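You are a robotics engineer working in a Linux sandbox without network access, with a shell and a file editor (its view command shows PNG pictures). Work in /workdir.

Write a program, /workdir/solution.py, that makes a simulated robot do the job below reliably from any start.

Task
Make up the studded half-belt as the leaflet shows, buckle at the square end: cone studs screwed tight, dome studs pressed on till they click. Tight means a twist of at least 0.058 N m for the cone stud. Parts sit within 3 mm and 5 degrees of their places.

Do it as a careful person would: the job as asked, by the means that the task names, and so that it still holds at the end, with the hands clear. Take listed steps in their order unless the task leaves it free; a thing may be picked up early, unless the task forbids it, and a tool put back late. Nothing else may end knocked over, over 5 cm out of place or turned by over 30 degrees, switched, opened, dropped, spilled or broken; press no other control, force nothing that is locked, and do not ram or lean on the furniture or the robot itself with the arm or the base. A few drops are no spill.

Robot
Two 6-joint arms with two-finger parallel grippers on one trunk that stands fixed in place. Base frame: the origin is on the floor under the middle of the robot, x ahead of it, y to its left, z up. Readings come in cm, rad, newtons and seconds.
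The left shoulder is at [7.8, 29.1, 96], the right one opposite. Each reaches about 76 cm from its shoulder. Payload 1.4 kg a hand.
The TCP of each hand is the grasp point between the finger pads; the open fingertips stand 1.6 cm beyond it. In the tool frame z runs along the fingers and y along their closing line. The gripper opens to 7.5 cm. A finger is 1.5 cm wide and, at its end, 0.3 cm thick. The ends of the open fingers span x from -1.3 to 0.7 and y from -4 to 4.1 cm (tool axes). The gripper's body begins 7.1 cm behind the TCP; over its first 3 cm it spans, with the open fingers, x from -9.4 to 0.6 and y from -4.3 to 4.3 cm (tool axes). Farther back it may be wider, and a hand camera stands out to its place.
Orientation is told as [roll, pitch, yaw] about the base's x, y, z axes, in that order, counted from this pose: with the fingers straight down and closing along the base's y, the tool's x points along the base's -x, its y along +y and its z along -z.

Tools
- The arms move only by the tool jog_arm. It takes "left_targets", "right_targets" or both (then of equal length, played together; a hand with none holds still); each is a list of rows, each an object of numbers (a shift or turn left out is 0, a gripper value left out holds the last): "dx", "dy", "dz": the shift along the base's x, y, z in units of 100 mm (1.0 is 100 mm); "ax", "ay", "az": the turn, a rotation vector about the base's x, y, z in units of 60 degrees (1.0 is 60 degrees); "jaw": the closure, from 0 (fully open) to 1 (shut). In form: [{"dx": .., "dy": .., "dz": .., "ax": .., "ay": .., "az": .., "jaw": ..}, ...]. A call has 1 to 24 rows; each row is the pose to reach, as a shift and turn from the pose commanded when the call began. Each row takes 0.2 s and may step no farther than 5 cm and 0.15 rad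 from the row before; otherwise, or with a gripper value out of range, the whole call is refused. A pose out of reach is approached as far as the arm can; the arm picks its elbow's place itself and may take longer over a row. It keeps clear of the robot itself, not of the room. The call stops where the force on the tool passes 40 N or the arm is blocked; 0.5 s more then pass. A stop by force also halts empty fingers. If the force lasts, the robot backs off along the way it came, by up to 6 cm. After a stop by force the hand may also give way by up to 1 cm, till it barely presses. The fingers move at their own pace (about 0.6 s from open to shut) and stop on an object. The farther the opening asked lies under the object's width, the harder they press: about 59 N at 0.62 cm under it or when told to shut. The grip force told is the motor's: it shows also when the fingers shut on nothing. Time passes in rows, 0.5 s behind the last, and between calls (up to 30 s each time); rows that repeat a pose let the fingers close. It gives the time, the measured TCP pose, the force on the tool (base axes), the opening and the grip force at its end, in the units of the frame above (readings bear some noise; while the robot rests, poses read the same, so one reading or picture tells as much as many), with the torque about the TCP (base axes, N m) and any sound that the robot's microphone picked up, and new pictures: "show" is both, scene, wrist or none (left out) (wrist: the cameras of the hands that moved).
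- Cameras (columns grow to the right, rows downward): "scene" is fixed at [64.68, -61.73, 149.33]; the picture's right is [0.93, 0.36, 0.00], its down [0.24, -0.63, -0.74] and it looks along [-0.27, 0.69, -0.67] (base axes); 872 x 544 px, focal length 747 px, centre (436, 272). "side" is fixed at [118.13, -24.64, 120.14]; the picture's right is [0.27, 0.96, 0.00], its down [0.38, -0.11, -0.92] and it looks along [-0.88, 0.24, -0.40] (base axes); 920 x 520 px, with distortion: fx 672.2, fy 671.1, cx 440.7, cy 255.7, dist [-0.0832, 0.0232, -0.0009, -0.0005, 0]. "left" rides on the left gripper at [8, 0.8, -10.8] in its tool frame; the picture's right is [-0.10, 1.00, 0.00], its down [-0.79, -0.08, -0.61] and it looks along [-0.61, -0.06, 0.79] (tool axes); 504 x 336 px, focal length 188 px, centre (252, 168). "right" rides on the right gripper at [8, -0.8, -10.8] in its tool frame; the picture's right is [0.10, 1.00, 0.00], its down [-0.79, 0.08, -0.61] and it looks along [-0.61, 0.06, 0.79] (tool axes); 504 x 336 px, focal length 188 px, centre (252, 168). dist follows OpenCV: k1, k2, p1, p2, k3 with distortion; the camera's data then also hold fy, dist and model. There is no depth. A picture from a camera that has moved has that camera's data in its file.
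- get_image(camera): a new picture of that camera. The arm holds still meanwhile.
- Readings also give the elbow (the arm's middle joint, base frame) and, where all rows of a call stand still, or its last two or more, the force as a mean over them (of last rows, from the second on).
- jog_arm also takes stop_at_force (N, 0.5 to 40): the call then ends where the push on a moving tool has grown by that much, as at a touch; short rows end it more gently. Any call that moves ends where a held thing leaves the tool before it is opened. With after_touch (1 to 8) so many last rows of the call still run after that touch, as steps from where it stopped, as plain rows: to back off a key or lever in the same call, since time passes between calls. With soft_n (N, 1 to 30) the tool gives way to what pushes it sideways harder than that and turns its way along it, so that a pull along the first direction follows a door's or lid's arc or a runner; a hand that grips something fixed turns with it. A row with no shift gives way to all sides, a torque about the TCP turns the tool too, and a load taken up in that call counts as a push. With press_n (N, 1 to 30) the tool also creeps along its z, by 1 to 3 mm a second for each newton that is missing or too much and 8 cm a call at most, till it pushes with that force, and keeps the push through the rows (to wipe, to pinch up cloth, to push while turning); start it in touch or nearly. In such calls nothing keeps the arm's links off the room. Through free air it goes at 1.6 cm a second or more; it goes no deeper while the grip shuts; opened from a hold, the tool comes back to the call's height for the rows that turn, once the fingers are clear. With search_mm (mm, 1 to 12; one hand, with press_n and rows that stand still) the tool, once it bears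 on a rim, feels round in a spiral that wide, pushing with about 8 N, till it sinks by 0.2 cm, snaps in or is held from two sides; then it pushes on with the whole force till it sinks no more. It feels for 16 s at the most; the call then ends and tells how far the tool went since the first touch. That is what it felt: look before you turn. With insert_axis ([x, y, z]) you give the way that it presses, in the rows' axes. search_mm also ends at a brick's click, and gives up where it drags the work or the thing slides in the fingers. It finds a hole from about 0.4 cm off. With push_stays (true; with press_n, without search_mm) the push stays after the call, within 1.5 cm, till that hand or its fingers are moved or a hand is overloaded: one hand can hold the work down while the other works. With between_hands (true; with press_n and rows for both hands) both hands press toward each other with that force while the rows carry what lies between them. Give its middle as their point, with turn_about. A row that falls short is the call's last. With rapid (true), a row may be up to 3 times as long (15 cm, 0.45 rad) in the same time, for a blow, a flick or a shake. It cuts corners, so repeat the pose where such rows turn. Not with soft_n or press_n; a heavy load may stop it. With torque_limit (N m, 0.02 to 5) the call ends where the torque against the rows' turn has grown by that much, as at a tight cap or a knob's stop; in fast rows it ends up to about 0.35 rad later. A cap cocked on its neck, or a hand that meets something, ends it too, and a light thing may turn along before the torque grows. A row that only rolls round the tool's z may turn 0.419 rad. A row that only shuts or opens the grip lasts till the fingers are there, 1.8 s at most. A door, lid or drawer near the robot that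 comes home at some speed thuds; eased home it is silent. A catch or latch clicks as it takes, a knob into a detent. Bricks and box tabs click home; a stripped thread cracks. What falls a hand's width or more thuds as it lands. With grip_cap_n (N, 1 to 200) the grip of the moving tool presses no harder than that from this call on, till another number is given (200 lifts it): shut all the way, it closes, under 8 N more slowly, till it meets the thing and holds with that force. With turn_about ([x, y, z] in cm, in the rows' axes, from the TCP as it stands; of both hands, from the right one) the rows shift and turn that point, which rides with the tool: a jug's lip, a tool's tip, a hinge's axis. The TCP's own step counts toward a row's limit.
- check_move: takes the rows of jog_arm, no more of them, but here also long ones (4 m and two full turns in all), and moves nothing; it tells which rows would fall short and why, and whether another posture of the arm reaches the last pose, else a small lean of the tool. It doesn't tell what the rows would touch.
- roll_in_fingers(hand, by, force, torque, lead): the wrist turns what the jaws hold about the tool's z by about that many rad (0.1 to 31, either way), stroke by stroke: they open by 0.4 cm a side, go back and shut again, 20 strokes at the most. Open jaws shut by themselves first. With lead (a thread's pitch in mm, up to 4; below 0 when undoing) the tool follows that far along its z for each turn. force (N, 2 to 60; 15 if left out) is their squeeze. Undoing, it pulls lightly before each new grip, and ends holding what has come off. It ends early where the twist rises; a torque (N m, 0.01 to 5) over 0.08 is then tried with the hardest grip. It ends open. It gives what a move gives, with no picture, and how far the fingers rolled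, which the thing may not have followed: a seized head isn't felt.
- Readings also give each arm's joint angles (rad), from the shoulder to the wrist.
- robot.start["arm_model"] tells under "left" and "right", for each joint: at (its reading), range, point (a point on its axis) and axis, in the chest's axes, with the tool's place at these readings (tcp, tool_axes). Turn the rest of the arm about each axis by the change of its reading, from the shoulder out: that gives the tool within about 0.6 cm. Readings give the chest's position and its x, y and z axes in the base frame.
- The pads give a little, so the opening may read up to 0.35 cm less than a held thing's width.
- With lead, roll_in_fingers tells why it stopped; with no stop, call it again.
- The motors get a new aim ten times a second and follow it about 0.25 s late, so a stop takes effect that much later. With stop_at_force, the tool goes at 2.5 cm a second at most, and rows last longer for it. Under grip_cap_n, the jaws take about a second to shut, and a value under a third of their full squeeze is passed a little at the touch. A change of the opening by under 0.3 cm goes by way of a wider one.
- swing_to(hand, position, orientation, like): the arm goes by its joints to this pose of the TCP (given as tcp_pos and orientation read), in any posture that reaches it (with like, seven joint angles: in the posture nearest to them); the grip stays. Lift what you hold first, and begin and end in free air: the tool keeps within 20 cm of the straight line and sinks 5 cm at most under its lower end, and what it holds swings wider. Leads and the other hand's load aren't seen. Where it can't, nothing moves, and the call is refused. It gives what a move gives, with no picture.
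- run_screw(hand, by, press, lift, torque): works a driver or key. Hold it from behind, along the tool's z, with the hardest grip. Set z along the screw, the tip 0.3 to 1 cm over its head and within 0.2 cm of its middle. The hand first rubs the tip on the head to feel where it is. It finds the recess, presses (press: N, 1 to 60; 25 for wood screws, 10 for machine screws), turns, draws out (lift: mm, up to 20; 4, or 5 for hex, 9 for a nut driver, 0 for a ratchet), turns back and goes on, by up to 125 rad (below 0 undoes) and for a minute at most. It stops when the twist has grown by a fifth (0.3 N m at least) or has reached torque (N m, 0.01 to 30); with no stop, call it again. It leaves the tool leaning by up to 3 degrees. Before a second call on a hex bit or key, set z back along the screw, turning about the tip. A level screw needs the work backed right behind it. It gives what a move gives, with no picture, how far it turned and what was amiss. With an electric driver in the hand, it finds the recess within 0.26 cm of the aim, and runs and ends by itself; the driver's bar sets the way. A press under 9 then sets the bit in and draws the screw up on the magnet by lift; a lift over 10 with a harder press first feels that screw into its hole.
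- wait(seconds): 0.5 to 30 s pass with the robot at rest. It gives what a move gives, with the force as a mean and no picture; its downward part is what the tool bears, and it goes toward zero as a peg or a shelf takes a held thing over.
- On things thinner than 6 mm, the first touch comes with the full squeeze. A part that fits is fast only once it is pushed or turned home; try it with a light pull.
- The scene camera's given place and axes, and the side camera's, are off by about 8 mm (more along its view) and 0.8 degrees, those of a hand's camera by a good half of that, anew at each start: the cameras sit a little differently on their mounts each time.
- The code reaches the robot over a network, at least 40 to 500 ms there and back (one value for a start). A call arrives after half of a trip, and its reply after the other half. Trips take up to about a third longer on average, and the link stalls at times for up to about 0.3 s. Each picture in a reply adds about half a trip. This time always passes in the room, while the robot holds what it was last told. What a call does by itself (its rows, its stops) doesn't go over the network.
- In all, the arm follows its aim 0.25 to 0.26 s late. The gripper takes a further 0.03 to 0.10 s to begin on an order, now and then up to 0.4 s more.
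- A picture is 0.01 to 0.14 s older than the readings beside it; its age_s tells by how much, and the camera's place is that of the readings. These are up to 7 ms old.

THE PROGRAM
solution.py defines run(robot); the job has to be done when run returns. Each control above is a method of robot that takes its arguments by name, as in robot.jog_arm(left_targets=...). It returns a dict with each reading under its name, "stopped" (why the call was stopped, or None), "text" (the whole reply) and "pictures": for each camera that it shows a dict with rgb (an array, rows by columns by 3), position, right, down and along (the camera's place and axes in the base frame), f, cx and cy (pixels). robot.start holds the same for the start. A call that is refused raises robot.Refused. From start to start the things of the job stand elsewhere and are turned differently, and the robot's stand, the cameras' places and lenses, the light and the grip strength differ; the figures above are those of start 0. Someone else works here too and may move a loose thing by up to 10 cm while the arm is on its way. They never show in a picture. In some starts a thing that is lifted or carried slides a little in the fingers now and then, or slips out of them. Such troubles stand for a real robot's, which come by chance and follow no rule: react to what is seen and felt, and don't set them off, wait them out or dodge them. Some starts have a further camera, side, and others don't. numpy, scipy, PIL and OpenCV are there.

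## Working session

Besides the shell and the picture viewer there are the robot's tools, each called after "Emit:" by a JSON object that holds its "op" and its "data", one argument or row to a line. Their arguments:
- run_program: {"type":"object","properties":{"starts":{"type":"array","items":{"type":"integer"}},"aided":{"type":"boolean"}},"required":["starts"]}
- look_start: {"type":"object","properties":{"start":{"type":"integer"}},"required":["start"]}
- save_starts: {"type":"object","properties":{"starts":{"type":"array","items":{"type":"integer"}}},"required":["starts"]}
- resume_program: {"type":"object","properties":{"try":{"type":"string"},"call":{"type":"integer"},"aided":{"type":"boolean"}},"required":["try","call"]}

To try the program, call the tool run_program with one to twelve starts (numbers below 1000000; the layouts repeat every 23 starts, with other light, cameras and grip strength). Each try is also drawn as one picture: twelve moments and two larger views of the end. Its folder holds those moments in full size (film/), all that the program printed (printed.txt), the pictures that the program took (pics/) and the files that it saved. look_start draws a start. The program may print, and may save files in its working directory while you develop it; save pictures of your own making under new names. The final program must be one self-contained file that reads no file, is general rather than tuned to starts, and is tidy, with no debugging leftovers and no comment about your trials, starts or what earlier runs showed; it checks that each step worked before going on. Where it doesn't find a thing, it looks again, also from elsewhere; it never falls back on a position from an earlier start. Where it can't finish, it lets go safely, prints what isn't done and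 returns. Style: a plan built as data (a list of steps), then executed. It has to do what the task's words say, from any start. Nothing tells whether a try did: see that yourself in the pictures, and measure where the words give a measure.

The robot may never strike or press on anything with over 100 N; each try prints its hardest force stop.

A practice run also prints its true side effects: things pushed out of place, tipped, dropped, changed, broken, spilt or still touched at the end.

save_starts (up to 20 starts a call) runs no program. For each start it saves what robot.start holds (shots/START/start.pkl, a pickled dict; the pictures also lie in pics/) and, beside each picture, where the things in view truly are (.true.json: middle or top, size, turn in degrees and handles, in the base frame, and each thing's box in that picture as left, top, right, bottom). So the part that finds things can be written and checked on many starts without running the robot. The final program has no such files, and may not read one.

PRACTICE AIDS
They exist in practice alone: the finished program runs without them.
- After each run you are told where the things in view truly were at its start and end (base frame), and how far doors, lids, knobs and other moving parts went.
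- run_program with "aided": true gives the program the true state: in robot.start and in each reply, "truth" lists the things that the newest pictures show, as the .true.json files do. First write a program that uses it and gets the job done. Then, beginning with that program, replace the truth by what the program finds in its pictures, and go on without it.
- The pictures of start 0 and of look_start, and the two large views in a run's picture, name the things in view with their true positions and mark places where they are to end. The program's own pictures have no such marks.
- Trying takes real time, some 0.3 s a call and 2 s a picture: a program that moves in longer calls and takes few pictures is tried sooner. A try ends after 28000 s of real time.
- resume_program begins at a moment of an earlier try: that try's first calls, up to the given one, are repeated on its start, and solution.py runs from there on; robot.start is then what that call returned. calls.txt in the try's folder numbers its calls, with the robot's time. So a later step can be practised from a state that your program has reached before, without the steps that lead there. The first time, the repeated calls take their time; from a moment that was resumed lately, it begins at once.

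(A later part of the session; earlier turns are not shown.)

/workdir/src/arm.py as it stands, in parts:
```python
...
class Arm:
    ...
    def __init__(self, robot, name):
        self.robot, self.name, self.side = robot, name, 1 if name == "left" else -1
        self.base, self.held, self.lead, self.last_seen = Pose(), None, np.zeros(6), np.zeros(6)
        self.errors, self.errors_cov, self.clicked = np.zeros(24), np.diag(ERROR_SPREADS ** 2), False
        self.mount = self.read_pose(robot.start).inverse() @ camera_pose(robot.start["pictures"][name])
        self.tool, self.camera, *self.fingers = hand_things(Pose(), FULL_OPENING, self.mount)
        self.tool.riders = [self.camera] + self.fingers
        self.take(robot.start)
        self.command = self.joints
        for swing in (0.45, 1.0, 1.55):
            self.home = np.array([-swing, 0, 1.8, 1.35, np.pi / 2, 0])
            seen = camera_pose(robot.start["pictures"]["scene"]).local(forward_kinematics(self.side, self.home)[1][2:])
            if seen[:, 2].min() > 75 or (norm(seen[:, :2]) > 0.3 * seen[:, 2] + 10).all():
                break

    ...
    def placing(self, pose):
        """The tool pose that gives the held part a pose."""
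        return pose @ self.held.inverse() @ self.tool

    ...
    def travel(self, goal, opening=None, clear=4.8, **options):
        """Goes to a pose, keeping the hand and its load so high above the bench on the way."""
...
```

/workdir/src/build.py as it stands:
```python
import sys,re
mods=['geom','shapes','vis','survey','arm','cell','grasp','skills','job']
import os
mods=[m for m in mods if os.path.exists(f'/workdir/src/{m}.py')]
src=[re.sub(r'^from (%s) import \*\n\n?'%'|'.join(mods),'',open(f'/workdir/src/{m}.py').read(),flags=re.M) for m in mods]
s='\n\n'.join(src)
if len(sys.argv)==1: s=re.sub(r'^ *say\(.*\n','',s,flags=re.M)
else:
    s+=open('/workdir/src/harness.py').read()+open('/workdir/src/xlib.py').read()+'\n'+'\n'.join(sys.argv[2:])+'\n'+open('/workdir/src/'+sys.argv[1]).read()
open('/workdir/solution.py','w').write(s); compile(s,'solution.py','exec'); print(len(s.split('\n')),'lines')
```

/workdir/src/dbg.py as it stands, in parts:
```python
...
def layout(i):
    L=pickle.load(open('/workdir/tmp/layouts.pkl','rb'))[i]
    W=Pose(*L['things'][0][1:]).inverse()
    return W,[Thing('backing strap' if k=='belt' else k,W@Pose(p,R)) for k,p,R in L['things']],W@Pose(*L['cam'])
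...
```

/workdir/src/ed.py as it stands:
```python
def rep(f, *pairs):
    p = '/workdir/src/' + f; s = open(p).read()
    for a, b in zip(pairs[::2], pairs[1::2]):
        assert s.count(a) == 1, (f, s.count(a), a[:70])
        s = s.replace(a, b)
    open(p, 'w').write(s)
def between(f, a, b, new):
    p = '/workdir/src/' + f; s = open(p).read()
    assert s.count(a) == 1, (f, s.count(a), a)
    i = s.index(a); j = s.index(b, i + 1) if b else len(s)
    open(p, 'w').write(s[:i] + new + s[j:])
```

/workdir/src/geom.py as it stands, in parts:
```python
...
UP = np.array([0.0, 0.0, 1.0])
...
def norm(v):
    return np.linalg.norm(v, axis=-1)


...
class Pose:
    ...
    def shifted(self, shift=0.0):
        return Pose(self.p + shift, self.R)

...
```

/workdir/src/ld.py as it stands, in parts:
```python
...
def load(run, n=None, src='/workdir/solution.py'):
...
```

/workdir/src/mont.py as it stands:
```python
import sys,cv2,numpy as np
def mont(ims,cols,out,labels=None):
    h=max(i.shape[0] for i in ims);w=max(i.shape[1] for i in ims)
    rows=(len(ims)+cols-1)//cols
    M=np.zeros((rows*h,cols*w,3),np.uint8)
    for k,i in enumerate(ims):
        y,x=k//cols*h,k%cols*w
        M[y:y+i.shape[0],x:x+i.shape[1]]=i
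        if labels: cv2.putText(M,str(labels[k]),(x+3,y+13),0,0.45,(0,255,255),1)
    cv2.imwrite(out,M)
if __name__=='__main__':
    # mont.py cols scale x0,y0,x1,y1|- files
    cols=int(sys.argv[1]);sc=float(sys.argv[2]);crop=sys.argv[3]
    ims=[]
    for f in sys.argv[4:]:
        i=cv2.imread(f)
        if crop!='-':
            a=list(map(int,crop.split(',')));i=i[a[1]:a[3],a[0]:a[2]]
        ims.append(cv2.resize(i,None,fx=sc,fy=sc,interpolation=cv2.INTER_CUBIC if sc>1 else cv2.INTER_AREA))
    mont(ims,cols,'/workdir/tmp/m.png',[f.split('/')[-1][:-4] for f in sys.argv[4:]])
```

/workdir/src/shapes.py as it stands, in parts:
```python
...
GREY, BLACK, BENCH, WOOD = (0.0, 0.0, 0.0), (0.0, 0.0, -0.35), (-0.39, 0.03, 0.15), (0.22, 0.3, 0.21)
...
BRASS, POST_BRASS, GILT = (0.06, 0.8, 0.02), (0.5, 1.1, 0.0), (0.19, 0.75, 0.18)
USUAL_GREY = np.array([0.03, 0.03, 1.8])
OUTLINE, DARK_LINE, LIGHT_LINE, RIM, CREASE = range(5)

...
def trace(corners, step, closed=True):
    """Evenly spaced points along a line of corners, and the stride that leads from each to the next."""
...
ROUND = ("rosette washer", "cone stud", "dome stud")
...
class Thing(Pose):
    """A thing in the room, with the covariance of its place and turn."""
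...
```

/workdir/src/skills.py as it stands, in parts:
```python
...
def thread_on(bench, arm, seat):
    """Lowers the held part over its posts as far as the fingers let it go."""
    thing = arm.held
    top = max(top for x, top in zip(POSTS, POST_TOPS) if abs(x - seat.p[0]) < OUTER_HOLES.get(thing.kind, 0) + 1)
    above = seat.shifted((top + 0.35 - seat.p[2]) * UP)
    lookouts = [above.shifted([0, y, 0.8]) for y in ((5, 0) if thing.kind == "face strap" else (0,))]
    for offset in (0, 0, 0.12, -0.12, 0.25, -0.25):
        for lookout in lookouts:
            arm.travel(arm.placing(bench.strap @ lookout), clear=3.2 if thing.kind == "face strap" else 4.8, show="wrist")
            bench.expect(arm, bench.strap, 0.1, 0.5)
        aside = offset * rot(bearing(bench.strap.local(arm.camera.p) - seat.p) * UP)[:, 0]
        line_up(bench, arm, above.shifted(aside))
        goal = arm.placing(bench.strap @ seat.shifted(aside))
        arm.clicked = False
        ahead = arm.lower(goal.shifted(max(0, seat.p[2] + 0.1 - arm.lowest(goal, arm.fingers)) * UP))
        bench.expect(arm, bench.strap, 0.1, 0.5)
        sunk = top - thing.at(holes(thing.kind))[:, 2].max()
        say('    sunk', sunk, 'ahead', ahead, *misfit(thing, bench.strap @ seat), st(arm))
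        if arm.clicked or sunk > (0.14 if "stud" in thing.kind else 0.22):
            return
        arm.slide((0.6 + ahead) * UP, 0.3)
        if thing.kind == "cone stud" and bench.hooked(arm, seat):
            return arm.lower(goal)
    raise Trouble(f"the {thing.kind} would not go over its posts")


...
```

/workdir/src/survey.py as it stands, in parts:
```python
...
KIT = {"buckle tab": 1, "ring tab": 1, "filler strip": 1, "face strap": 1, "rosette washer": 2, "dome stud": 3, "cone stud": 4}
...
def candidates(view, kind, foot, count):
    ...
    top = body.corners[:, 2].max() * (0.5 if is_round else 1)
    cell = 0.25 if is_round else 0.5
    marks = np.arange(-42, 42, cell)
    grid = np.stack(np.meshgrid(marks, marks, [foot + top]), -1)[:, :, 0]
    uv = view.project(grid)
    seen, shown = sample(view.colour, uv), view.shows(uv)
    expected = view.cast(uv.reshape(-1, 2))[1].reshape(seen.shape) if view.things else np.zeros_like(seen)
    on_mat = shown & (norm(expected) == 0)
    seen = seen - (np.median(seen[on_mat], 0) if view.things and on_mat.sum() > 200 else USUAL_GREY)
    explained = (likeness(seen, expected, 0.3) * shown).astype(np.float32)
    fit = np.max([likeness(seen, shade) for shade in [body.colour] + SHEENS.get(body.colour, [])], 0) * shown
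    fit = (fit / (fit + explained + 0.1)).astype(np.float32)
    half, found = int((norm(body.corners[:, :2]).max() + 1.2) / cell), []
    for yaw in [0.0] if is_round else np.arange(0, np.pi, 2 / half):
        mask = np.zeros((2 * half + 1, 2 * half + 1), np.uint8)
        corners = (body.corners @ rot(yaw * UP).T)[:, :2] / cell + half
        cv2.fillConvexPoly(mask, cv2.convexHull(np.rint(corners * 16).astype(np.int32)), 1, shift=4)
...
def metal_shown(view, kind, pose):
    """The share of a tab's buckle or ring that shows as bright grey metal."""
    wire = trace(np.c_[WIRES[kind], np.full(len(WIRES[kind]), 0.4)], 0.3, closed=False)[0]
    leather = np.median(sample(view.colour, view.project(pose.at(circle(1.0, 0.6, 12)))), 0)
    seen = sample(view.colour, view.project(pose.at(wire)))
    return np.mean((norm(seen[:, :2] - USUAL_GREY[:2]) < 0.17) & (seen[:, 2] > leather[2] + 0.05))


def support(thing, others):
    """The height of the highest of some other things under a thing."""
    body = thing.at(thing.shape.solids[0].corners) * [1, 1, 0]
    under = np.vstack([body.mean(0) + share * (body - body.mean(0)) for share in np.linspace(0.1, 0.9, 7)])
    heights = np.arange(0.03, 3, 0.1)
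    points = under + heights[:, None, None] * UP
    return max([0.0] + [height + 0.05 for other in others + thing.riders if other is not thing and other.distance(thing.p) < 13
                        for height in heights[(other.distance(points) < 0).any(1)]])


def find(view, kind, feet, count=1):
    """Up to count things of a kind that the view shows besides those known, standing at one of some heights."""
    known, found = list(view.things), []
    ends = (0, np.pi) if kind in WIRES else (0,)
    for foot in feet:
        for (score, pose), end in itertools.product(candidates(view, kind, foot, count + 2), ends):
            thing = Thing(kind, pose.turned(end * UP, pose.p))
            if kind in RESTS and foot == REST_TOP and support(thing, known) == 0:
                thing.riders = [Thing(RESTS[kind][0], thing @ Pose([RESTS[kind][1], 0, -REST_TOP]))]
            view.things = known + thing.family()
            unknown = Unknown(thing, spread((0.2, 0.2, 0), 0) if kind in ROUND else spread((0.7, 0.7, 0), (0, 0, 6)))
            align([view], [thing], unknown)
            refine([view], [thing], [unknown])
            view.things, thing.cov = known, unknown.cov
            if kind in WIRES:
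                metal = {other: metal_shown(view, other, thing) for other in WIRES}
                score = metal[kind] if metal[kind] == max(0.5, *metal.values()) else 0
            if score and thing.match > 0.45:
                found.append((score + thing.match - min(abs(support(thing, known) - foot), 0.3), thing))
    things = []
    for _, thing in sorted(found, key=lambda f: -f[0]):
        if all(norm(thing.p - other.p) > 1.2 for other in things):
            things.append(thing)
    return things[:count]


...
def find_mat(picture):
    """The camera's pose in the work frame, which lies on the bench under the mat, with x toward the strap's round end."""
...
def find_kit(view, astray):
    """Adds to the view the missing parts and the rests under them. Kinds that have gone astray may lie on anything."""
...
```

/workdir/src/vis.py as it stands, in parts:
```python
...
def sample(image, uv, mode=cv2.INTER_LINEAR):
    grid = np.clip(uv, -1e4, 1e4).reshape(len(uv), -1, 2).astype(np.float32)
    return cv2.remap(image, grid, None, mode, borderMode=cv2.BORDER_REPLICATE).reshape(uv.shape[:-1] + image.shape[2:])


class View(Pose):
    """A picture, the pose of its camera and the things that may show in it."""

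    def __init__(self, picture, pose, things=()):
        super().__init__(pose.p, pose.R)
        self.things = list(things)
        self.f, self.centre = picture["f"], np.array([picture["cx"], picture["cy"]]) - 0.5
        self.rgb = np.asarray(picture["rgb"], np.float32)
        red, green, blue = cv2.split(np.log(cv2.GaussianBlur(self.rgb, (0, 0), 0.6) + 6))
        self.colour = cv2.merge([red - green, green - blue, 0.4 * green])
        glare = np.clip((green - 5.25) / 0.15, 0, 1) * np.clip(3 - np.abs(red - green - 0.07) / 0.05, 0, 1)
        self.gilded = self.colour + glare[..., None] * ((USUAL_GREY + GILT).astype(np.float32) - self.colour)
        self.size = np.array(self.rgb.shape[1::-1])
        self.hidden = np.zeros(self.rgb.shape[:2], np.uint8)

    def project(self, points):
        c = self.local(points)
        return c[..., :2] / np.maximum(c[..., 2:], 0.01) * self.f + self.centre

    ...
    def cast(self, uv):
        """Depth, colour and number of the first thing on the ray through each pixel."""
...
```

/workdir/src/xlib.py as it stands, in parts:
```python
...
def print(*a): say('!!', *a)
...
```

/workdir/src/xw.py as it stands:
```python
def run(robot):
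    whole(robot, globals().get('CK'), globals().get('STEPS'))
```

View /workdir/tmp/m.png

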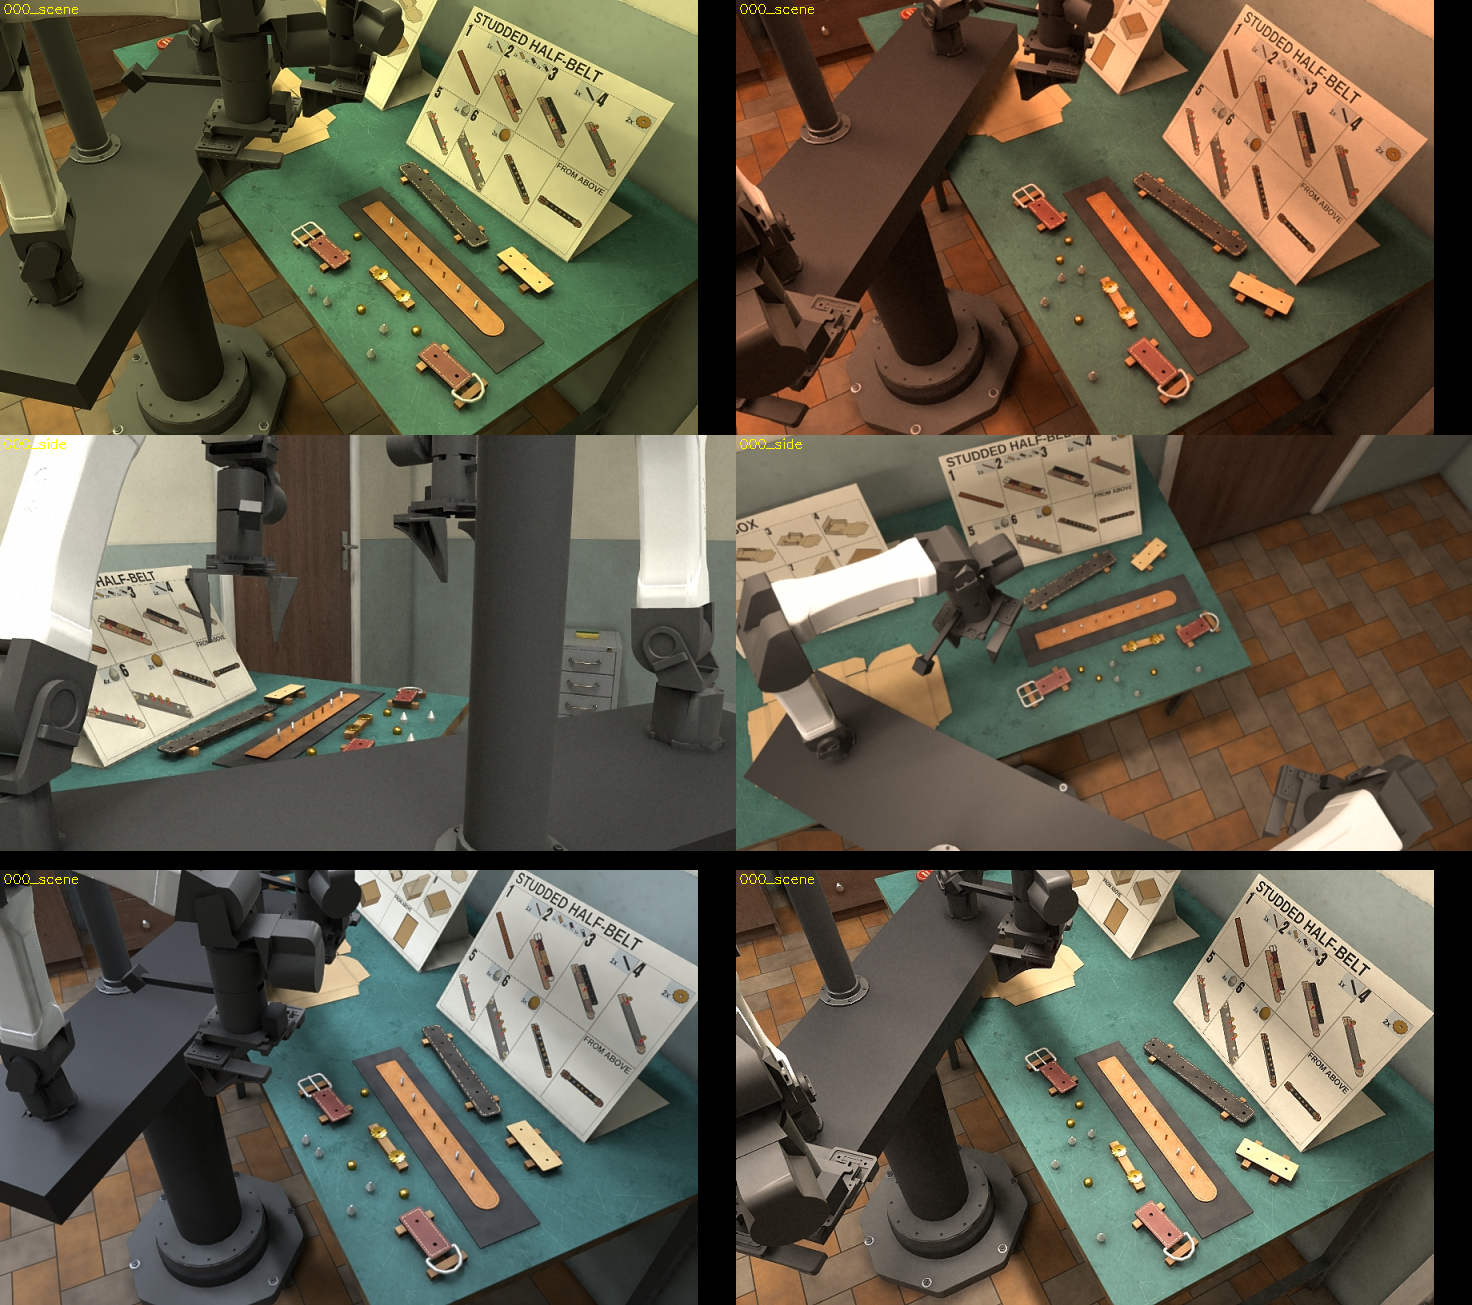

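```bash
cd /workdir/src; export OPENBLAS_NUM_THREADS=1; cat > /tmp/e.py <<'E'
import sys; sys.path.insert(0,'/workdir/src')
from ed import *
rep('vis.py','''class View(Pose):''','''def colour_cast(hues):
    """The hue that grey has in a picture: the one that is common there, and beside which the bench's hue is common too."""
    counts, edges, _ = np.histogram2d(*hues[::4, ::4].reshape(-1, 2).T, 120, [(-1.2, 1.2)] * 2)
    counts = cv2.GaussianBlur(counts, (0, 0), 3)
    both = counts * np.roll(counts, np.rint(np.divide(BENCH[:2], -0.02)).astype(int), (0, 1))
    return edges[list(np.unravel_index(both.argmax(), both.shape))] + 0.01


class View(Pose):''',
'''        self.colour = cv2.merge([red - green, green - blue, 0.4 * green])
''','''        self.colour = cv2.merge([red - green, green - blue, 0.4 * green - 1.8])
        self.colour[..., :2] -= colour_cast(self.colour[..., :2])
''','((USUAL_GREY + GILT).astype(np.float32) - self.colour)','(np.float32(GILT) - self.colour)')
rep('shapes.py','USUAL_GREY = np.array([0.03, 0.03, 1.8])\n','')
rep('survey.py','else USUAL_GREY)','else 0)','norm(seen[:, :2] - USUAL_GREY[:2])','norm(seen[:, :2])')
rep('cell.py',' - USUAL_GREY[:2]','')
E
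python /tmp/e.py; grep -n USUAL_GREY *.py
cat > t8.py <<'E'
from dbg import *
from survey import *
import os
ids=[int(a) for a in sys.argv[1:]] or sorted(int(d) for d in os.listdir('../shots'))
for i in ids:
    pics=pickle.load(open(f'../shots/{i}/start.pkl','rb'))['pictures']; pic=pics['scene']; t=time.time()
    casts=[]
    for c in ('scene','left','right'):
        l=np.log(cv2.GaussianBlur(np.float32(pics[c]['rgb']),(0,0),.6)+6); casts+=list(colour_cast(l[...,:2]-l[...,1:]))
    v=find_mat(pic); v=v and View(pic,v,[Thing('mat'),Thing('backing strap')]); t1=time.time()
    if v is None: print(i,np.round(casts,2),'no mat'); continue
    find_kit(v,()); W,th,cam=layout(i%23); t2=time.time()
    s=''
    for k in KIT:
        m=[x for x in v.things if x.kind==k]
        e=[min(norm(x.p-y.p) for y in th if y.kind==k) for x in m]
        if len(m)!=KIT[k] or max(e)>0.5: s+=f' {k} {len(m)} {np.round(e,1)}'
    g=np.median(sample(v.colour,v.project(np.array([[x,y,.37] for x in range(-19,20) for y in (-3.7,3.7)]))),0)
    print(i,' '.join('%d'%round(100*c) for c in casts),'|',' '.join('%d'%round(100*c) for c in g),s,flush=True)
E
(python t8.py $(ls ../shots | sort -n | awk 'NR%2==0') > /tmp/a.txt & python t8.py $(ls ../shots | sort -n | awk 'NR%2==1') > /tmp/b.txt; wait); cat /tmp/a.txt /tmp/b.txt | sort -n
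```

```text
0 5 5 1 3 5 3 | 0 -2 -2  cone stud 4 [ 0.2  0.2 42.4  0.2]
1 1 5 -1 5 1 5 | -2 -1 3 
2 5 5 1 5 5 7 | 0 -1 -1 
3 -1 -1 -3 -1 7 5 | 0 -3 -10 
4 -1 3 -1 3 3 5 | 0 -1 -2 
5 5 1 3 3 7 3 | -1 -1 -4 
6 7 9 5 7 5 5 | 0 -2 -3  cone stud 4 [ 0.2  0.3  0.1 35.8]
7 7 7 7 9 5 7 | -2 -2 -7  cone stud 4 [ 0.3  0.3 19.6  0.4]
8 3 3 3 5 7 5 | 0 -1 1 
9 3 5 1 5 3 9 | -2 -1 -2 
10 3 7 -3 3 1 3 | 1 -1 -10 
11 3 7 1 7 7 9 | 0 -2 -4 
12 7 5 5 5 5 11 | -4 -2 -13 
13 5 7 -5 1 -3 3 | -1 -2 -1 
14 -1 3 3 5 1 3 | 1 -2 0  buckle tab 0 []
15 5 11 5 11 1 9 | 0 -1 -7 
16 3 7 1 7 1 5 | -1 -2 -6 
17 -3 1 -1 -1 -5 -1 | -1 -2 -3  cone stud 3 [0.1 0.1 0.1]
18 1 1 1 1 7 5 | 1 -2 -1 
19 -1 1 -5 3 -1 3 | 0 0 -6 
20 7 7 1 3 3 3 | -1 -1 -4 
21 3 1 -5 -1 5 3 | 0 -1 -10 
22 9 11 5 9 5 9 | -1 -1 -7 
47 1 35 3 5 5 9 | 0 0 -2  cone stud 4 [ 0.1  0.1  0.1 42.9]
63 37 27 9 9 9 11 | -1 0 -12  rosette washer 2 [1.1 0.2]
100 15 15 7 9 15 13 | -1 0 -12  buckle tab 0 []
101 3 7 7 9 5 9 | -1 -2 -3 
102 1 3 -5 3 -1 3 | 0 -1 -2 
103 9 7 1 7 1 5 | -2 -1 -6 
104 3 1 1 1 9 5 | 0 -1 -2  filler strip 1 [9.8] rosette washer 2 [0.1 2.8]
105 7 11 5 7 7 11 | -1 -3 -2 
106 -3 1 -3 3 -1 3 | 0 -1 -4 
107 1 3 3 5 5 5 | 1 -1 5 
108 7 9 13 11 9 7 | 2 0 -8  filler strip 1 [3.7] cone stud 4 [0.3 0.3 0.5 0.5]
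109 7 9 5 9 7 7 | 1 -2 7 
110 -1 5 3 9 5 9 | 0 -1 -1  buckle tab 0 []
111 9 13 9 11 5 9 | -2 -2 -3 
112 1 7 -1 5 5 9 | 0 -2 -7 
113 3 5 5 7 1 3 | 1 -1 1 
114 -3 -1 1 1 -1 -1 | 1 -2 -3  cone stud 4 [ 0.1  0.1 36.3  0.1]
115 7 7 5 7 -1 3 | -1 0 3  cone stud 4 [ 0.1  0.  42.1  0.2]
116 -3 -3 5 -1 -1 1 | -1 -2 -2  cone stud 4 [ 0.1  0.1  0.2 43.7]
117 1 3 -1 3 1 -1 | -1 -2 0 
118 -3 1 3 7 9 9 | -2 -1 -8 
119 5 7 5 7 5 7 | 0 -1 -5 
120 -1 -3 1 1 1 -3 | 0 0 3 
121 1 1 3 -1 -1 -1 | 0 -2 2  cone stud 4 [ 0.1  0.1  0.1 34.6]
122 1 1 5 5 3 3 | 1 -1 1 
123 5 7 3 3 5 5 | 0 -2 -2 
124 5 5 3 5 5 3 | 0 -2 6 
125 3 7 1 3 3 5 | 0 -1 -4 
126 -1 3 -5 3 1 1 | 0 -1 -7  cone stud 4 [ 0.2  0.2  0.3 33.5]
127 9 9 7 13 9 11 | -1 -1 -1 
128 9 5 5 7 1 -1 | 0 -3 1  cone stud 4 [ 0.2  0.2  0.2 37.9]
129 3 5 1 3 3 7 | -2 -2 3  cone stud 4 [ 0.1  0.1  0.1 31.8]
130 -5 -5 1 -1 -3 -1 | 0 -1 -9 
131 -3 -1 -3 -3 -5 -1 | -1 -2 -3 
132 7 9 7 11 7 9 | 1 -1 7 
133 5 9 3 11 3 9 | 1 -1 -4  cone stud 4 [ 0.1  0.1 36.9  0.1]
134 7 11 3 11 1 7 | 1 0 -1 
135 -5 -5 -1 -3 -1 -3 | 0 -1 -5 
136 1 -1 -3 -1 -1 -1 | -2 -2 -9 
137 3 1 3 3 3 -1 | 0 -1 0 
138 7 9 5 9 3 11 | -2 -1 -4 
139 5 5 3 3 -3 1 | 0 -2 4 
140 5 7 3 7 5 9 | -1 0 -1  buckle tab 0 [] cone stud 4 [ 0.   0.1  0.1 29.7]
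141 3 3 1 3 1 3 | -1 -1 -7 
142 5 7 1 5 11 9 | -1 0 -15  rosette washer 2 [0.7 0.2]
143 9 9 1 3 1 5 | 1 -3 -3  ring tab 0 []
144 7 9 3 7 5 7 | 1 -1 -10 
145 5 5 3 5 3 5 | -1 0 -7 
146 -1 3 5 5 5 7 | 1 -1 -14  face strap 1 [4.3] dome stud 3 [ 0.1  0.  12.9] cone stud 4 [ 0.1  0.1  0.1 16. ]
147 7 9 3 9 1 9 | 0 0 -14 
148 5 7 5 7 5 5 | 0 -2 -4 
149 5 3 3 5 1 3 | -2 -2 -6 
150 1 1 3 5 3 3 | 1 0 7  face strap 0 []
151 1 1 1 3 -1 3 | -1 0 -3  cone stud 4 [ 0.2 38.   0.2  0.2]
152 7 5 -3 5 11 11 | 0 -1 -10  buckle tab 0 []
153 5 9 -1 7 5 7 | -1 -2 -8 
154 7 7 7 9 7 9 | -2 -2 -4 
155 1 1 3 1 1 1 | 1 -1 -1 
156 1 5 3 5 -1 3 | 0 -1 1 
157 13 9 5 9 3 5 | 0 -1 -3 
```

```bash
cd /workdir/src; export OPENBLAS_NUM_THREADS=1; cat > t9.py <<'E'
from dbg import *
from survey import *
ims=[];labs=[]
def crop(v,p,h=22):
    u,w=np.rint(v.project(p)).astype(int); im=np.pad(v.rgb,((h,h),(h,h),(0,0)))[max(w,0):max(w,0)+2*h,max(u,0):max(u,0)+2*h,::-1].astype(np.uint8)
    return cv2.resize(im,(150,150),interpolation=cv2.INTER_CUBIC)
for i in map(int,sys.argv[1:]):
    pic=pickle.load(open(f'../shots/{i}/start.pkl','rb'))['pictures']['scene']
    v=View(pic,find_mat(pic),[Thing('mat'),Thing('backing strap')]); find_kit(v,()); W,th,cam=layout(i%23)
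    for x in v.things:
        if x.kind in KIT and min(norm(x.p-y.p) for y in th if y.kind==x.kind)>0.6:
            print(i,'false',x.kind,x.p,round(x.match,2),x.shown); ims.append(crop(v,x.p+UP*.7,22 if x.kind in ROUND else 60)); labs.append(f'{i} F {x.kind[:4]}')
    for y in th:
        if y.kind in KIT and min([norm(x.p-y.p) for x in v.things if y.kind==x.kind]+[9])>0.6:
            print(i,'missed',y.kind,y.p); ims.append(crop(v,y.p+UP*.7,22 if y.kind in ROUND else 60)); labs.append(f'{i} M {y.kind[:4]}')
mont(ims,10,'/workdir/tmp/m.png',labs)
E
python t9.py 0 6 7 14 17 47 63 100 104 108 110 114 116 121 126 129 140 142 143 150 152
```

```text
0 false cone stud [-32.762  17.954   0.   ] 0.87 15
0 missed cone stud [  3.652 -18.042   0.   ]
6 false cone stud [-28.27   17.537   0.   ] 0.94 18
6 missed cone stud [  7.971 -17.672   0.   ]
7 false cone stud [-25.235 -20.769   0.   ] 0.79 19
7 missed cone stud [  4.049 -16.884   0.   ]
14 missed buckle tab [-22.288 -10.069   1.2  ]
17 missed cone stud [ -3.307 -10.808   0.   ]
47 false cone stud [-27.733  17.273   0.   ] 0.85 13
47 missed cone stud [ -6.119 -19.735   0.   ]
63 false rosette washer [ 1.201 -8.49   1.17 ] 0.53 36
63 missed rosette washer [ 2.279 -8.472  1.2  ]
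100 missed buckle tab [-18.891 -11.662   1.2  ]
104 false filler strip [ 2.236 17.943  1.17 ] 0.54 94
104 false rosette washer [-0.047 -8.521  1.17 ] 0.27 30
104 missed filler strip [ 9.272 11.175  1.2  ]
104 missed rosette washer [ 2.792 -8.332  1.2  ]
108 false filler strip [15.007 12.621  1.17 ] 0.52 113
108 missed filler strip [18.666 11.861  1.2  ]
110 missed buckle tab [-16.771 -12.395   1.2  ]
114 false cone stud [-19.529  18.029   0.   ] 0.95 20
114 missed cone stud [  1.552 -17.142   0.   ]
116 false cone stud [-28.99   17.472   0.   ] 0.75 16
116 missed cone stud [  9.012 -18.598   0.   ]
121 false cone stud [-27.294  16.762   0.   ] 0.67 15
121 missed cone stud [  7.971 -17.672   0.   ]
126 false cone stud [-16.277  17.237   0.   ] 0.74 19
126 missed cone stud [  1.365 -18.158   0.   ]
129 false cone stud [14.997 17.6    0.   ] 0.75 28
129 missed cone stud [  6.12 -18.47   0.  ]
140 false cone stud [17.943 16.268  0.   ] 0.65 23
140 missed buckle tab [-18.334 -10.355   1.2  ]
140 missed cone stud [ -9.282 -13.034   0.   ]
142 false rosette washer [-3.552 -8.591  1.17 ] 0.68 34
142 missed rosette washer [-2.882 -8.334  1.2  ]
143 missed ring tab [ 17.669 -10.91    1.2  ]
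150 missed face strap [-16.527  10.048   1.2  ]
152 missed buckle tab [-22.288 -10.069   1.2  ]
```

View /workdir/tmp/m.png

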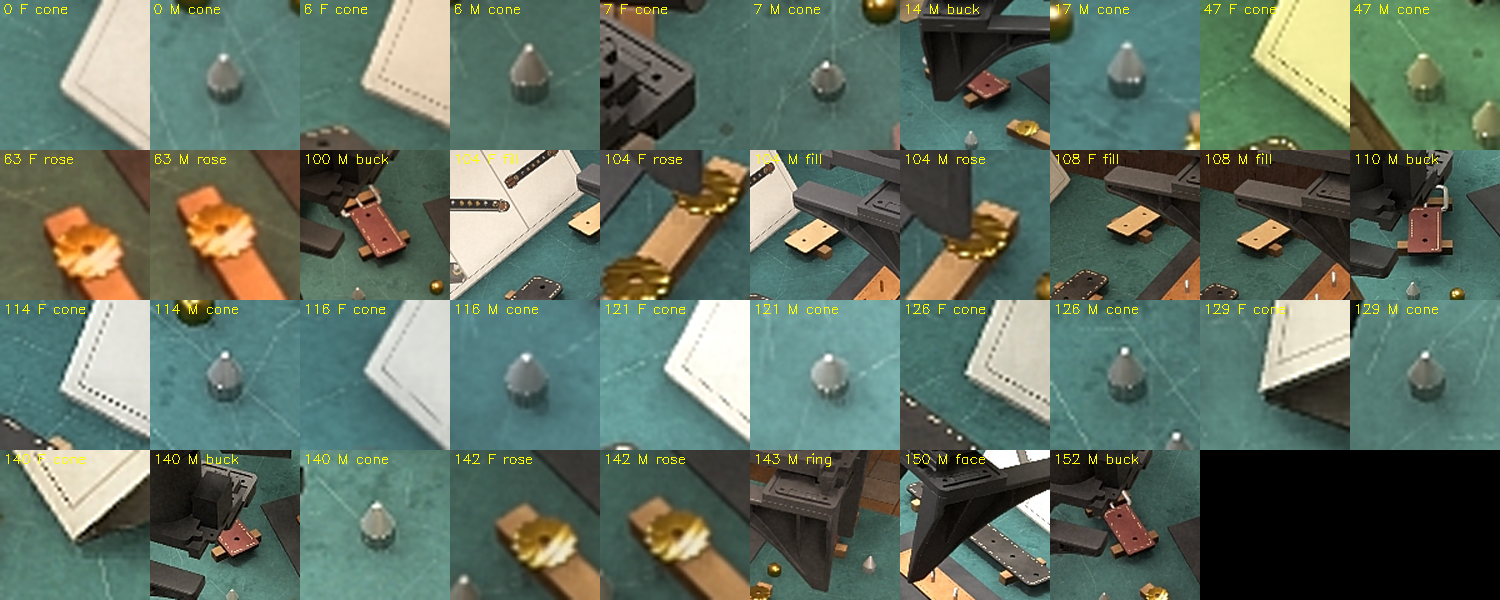

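```bash
cd /workdir/src; export OPENBLAS_NUM_THREADS=1; cat > t10.py <<'E'
from dbg import *
from survey import *
import os
def clear_around(view, thing):
    hull = cv2.convexHull(view.project(thing.corners).astype(np.float32))[:, 0]
    ring = trace(hull, 1.0)[0]
    ring = np.vstack([ring.mean(0) + s*(ring - ring.mean(0)) for s in (1.5, 2.0)])
    seen=sample(view.colour, ring); exp=view.cast(ring)[1]
    off=seen-exp; off[:,2]-=np.clip(off[:,2],-0.4,0.1)
    return np.mean(norm(off)<0.22)
out=[]
for i in map(int,sys.argv[2:]):
    pic=pickle.load(open(f'../shots/{i}/start.pkl','rb'))['pictures']['scene']
    v=View(pic,find_mat(pic),[Thing('mat'),Thing('backing strap')]); find_kit(v,()); W,th,cam=layout(i%23)
    pickle.dump((v.p,v.R,[(t.kind,t.p,t.R) for t in v.things]),open(f'../tmp/kit{i}.pkl','wb'))
    for k in ('cone stud','dome stud'):
      al=v.things; v.things=[t for t in al if t.kind!=k and t.kind!='cone stud']
      for x in find(v,k,[0],7):
        ok=min(norm(x.p-y.p) for y in th if y.kind==x.kind)<0.8
        out.append((i,k,ok,x.match,x.shown,clear_around(v,x),x.p))
      v.things=al
pickle.dump(out,open(sys.argv[1],'wb'))
E
(python t10.py /tmp/a.pk $(ls ../shots | sort -n | awk 'NR%2==0') & python t10.py /tmp/b.pk $(ls ../shots | sort -n | awk 'NR%2==1'); wait); python - <<'E'
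import pickle,numpy as np
o=pickle.load(open('/tmp/a.pk','rb'))+pickle.load(open('/tmp/b.pk','rb'))
for k in ('cone stud','dome stud'):
  for ok in (True,False):
    r=[x for x in o if x[1]==k and x[2]==ok]; print(k,ok,len(r))
    if r:
      print(' clear',np.percentile([x[5] for x in r],[0,1,5,25,50,75,95,99,100]).round(2),' match',np.percentile([x[3] for x in r],[0,1,5,50,95,100]).round(2))
      for x in sorted(r,key=lambda x:x[5]*(1 if ok else -1))[:6]: print('   ',x[0],round(x[3],2),x[4],round(x[5],2),x[6].round(1))
E
```

```text
cone stud True 329
 clear [0.76 0.94 1.   1.   1.   1.   1.   1.   1.  ]  match [0.45 0.54 0.61 0.78 0.96 1.  ]
    151 0.45 22 0.76 [-21.4 -17.5   0. ]
    16 0.72 29 0.93 [  7.7 -10.3   0. ]
    105 0.68 25 0.93 [-21.5 -17.5   0. ]
    144 0.81 26 0.94 [-10.4 -13.5   0. ]
    155 0.71 28 0.94 [ -3.7 -14.5   0. ]
    135 0.67 27 0.95 [ -7.1 -14.4   0. ]
cone stud False 141
 clear [0.31 0.31 0.34 0.46 0.53 0.61 0.88 0.94 0.96]  match [0.45 0.46 0.5  0.67 0.88 0.95]
    16 0.5 12 0.96 [-26.1 -14.5   0. ]
    101 0.53 17 0.95 [-27.  -16.3   0. ]
    132 0.58 12 0.93 [-25.  -13.2   0. ]
    144 0.5 10 0.92 [-26.8 -14.8   0. ]
    13 0.55 11 0.92 [-25.   -6.5   0. ]
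    8 0.5 9 0.91 [-26.5 -12.3   0. ]
dome stud True 248
 clear [0.66 0.87 0.97 1.   1.   1.   1.   1.   1.  ]  match [0.71 0.78 0.85 1.   1.   1.  ]
    3 0.85 20 0.66 [-9.8 -9.7  0. ]
    107 0.9 21 0.83 [  8.6 -13.    0. ]
    141 0.84 19 0.86 [-9.8 -9.8  0. ]
    13 1.0 24 0.89 [  7.4 -12.8   0. ]
    141 0.91 23 0.92 [10.8 -9.2  0. ]
    3 1.0 25 0.93 [10.8 -9.2  0. ]
dome stud False 174
 clear [0.2  0.21 0.25 0.28 0.32 0.48 0.57 0.7  1.  ]  match [0.45 0.5  0.5  0.64 0.9  1.  ]
    146 0.6 7 1.0 [-1.  15.5  0. ]
    146 0.64 22 0.96 [-0.4 10.6  0. ]
    150 0.62 16 0.61 [-7.8  7.8  0. ]
    156 0.6 8 0.6 [-40.    3.8   0. ]
    126 0.69 13 0.59 [-40.    3.8   0. ]
    119 0.7 10 0.59 [-40.    3.8   0. ]
```

```bash
cd /workdir/src; export OPENBLAS_NUM_THREADS=1; cat > /tmp/e.py <<'E'
import sys; sys.path.insert(0,'/workdir/src')
from ed import *
rep('survey.py','''def support(thing, others):''','''def stands_out(view, thing):
    """The share of the picture just around a thing that looks as it should without it."""
    ring = trace(cv2.convexHull(view.project(thing.corners).astype(np.float32))[:, 0], 1.0)[0]
    ring = np.vstack([ring + share * (ring - ring.mean(0)) for share in (0.5, 1.0)])
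    off = sample(view.colour, ring) - view.cast(ring)[1]
    off[:, 2] -= np.clip(off[:, 2], -0.4, 0.1)
    return np.mean(norm(off) < 0.22)


def support(thing, others):''',
'''            if score and thing.match > 0.45:''','''            if kind in ROUND:
                score *= max(0, 5 * stands_out(view, thing) - 3.2)
            if score and thing.match > 0.45:''')
rep('skills.py','''    lookouts = [above.shifted([0, y, 0.8]) for y in ((5, 0) if thing.kind == "face strap" else (0,))]''',
'''    lookouts = [(0, 5, 2.2), (0, 0, 2.2)] if thing.kind == "face strap" else [(0, 0, 0.9)]''',
'''arm.travel(arm.placing(bench.strap @ lookout), clear=3.2 if thing.kind == "face strap" else 4.8, show="wrist")''',
'''arm.travel(arm.placing(bench.strap @ above.shifted(lookout)), show="wrist")''')
E
python /tmp/e.py; (python t8.py $(ls ../shots | sort -n | awk 'NR%2==0') > /tmp/a.txt & python t8.py $(ls ../shots | sort -n | awk 'NR%2==1') > /tmp/b.txt; wait); cat /tmp/a.txt /tmp/b.txt | sort -n | grep '[a-z]' | sed -E 's/ [-0-9 ]+\|[-0-9 ]+/ /'; python build.py xw.py
```

```text
14 buckle tab 0 []
17 cone stud 3 [0.1 0.1 0.1]
63 rosette washer 2 [1.1 0.2]
100 buckle tab 0 []
104 filler strip 1 [9.8] rosette washer 2 [0.1 2.8]
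108 filler strip 1 [3.7] cone stud 4 [0.3 0.3 0.5 0.5]
110 buckle tab 0 []
128 cone stud 3 [0.2 0.2 0.2]
140 buckle tab 0 []
142 rosette washer 2 [0.7 0.2]
143 ring tab 0 []
146 face strap 1 [4.3] dome stud 3 [ 0.1  0.  20.8] cone stud 4 [ 0.1  0.1  0.1 16. ]
150 face strap 0 []
152 buckle tab 0 []
1746 lines
```

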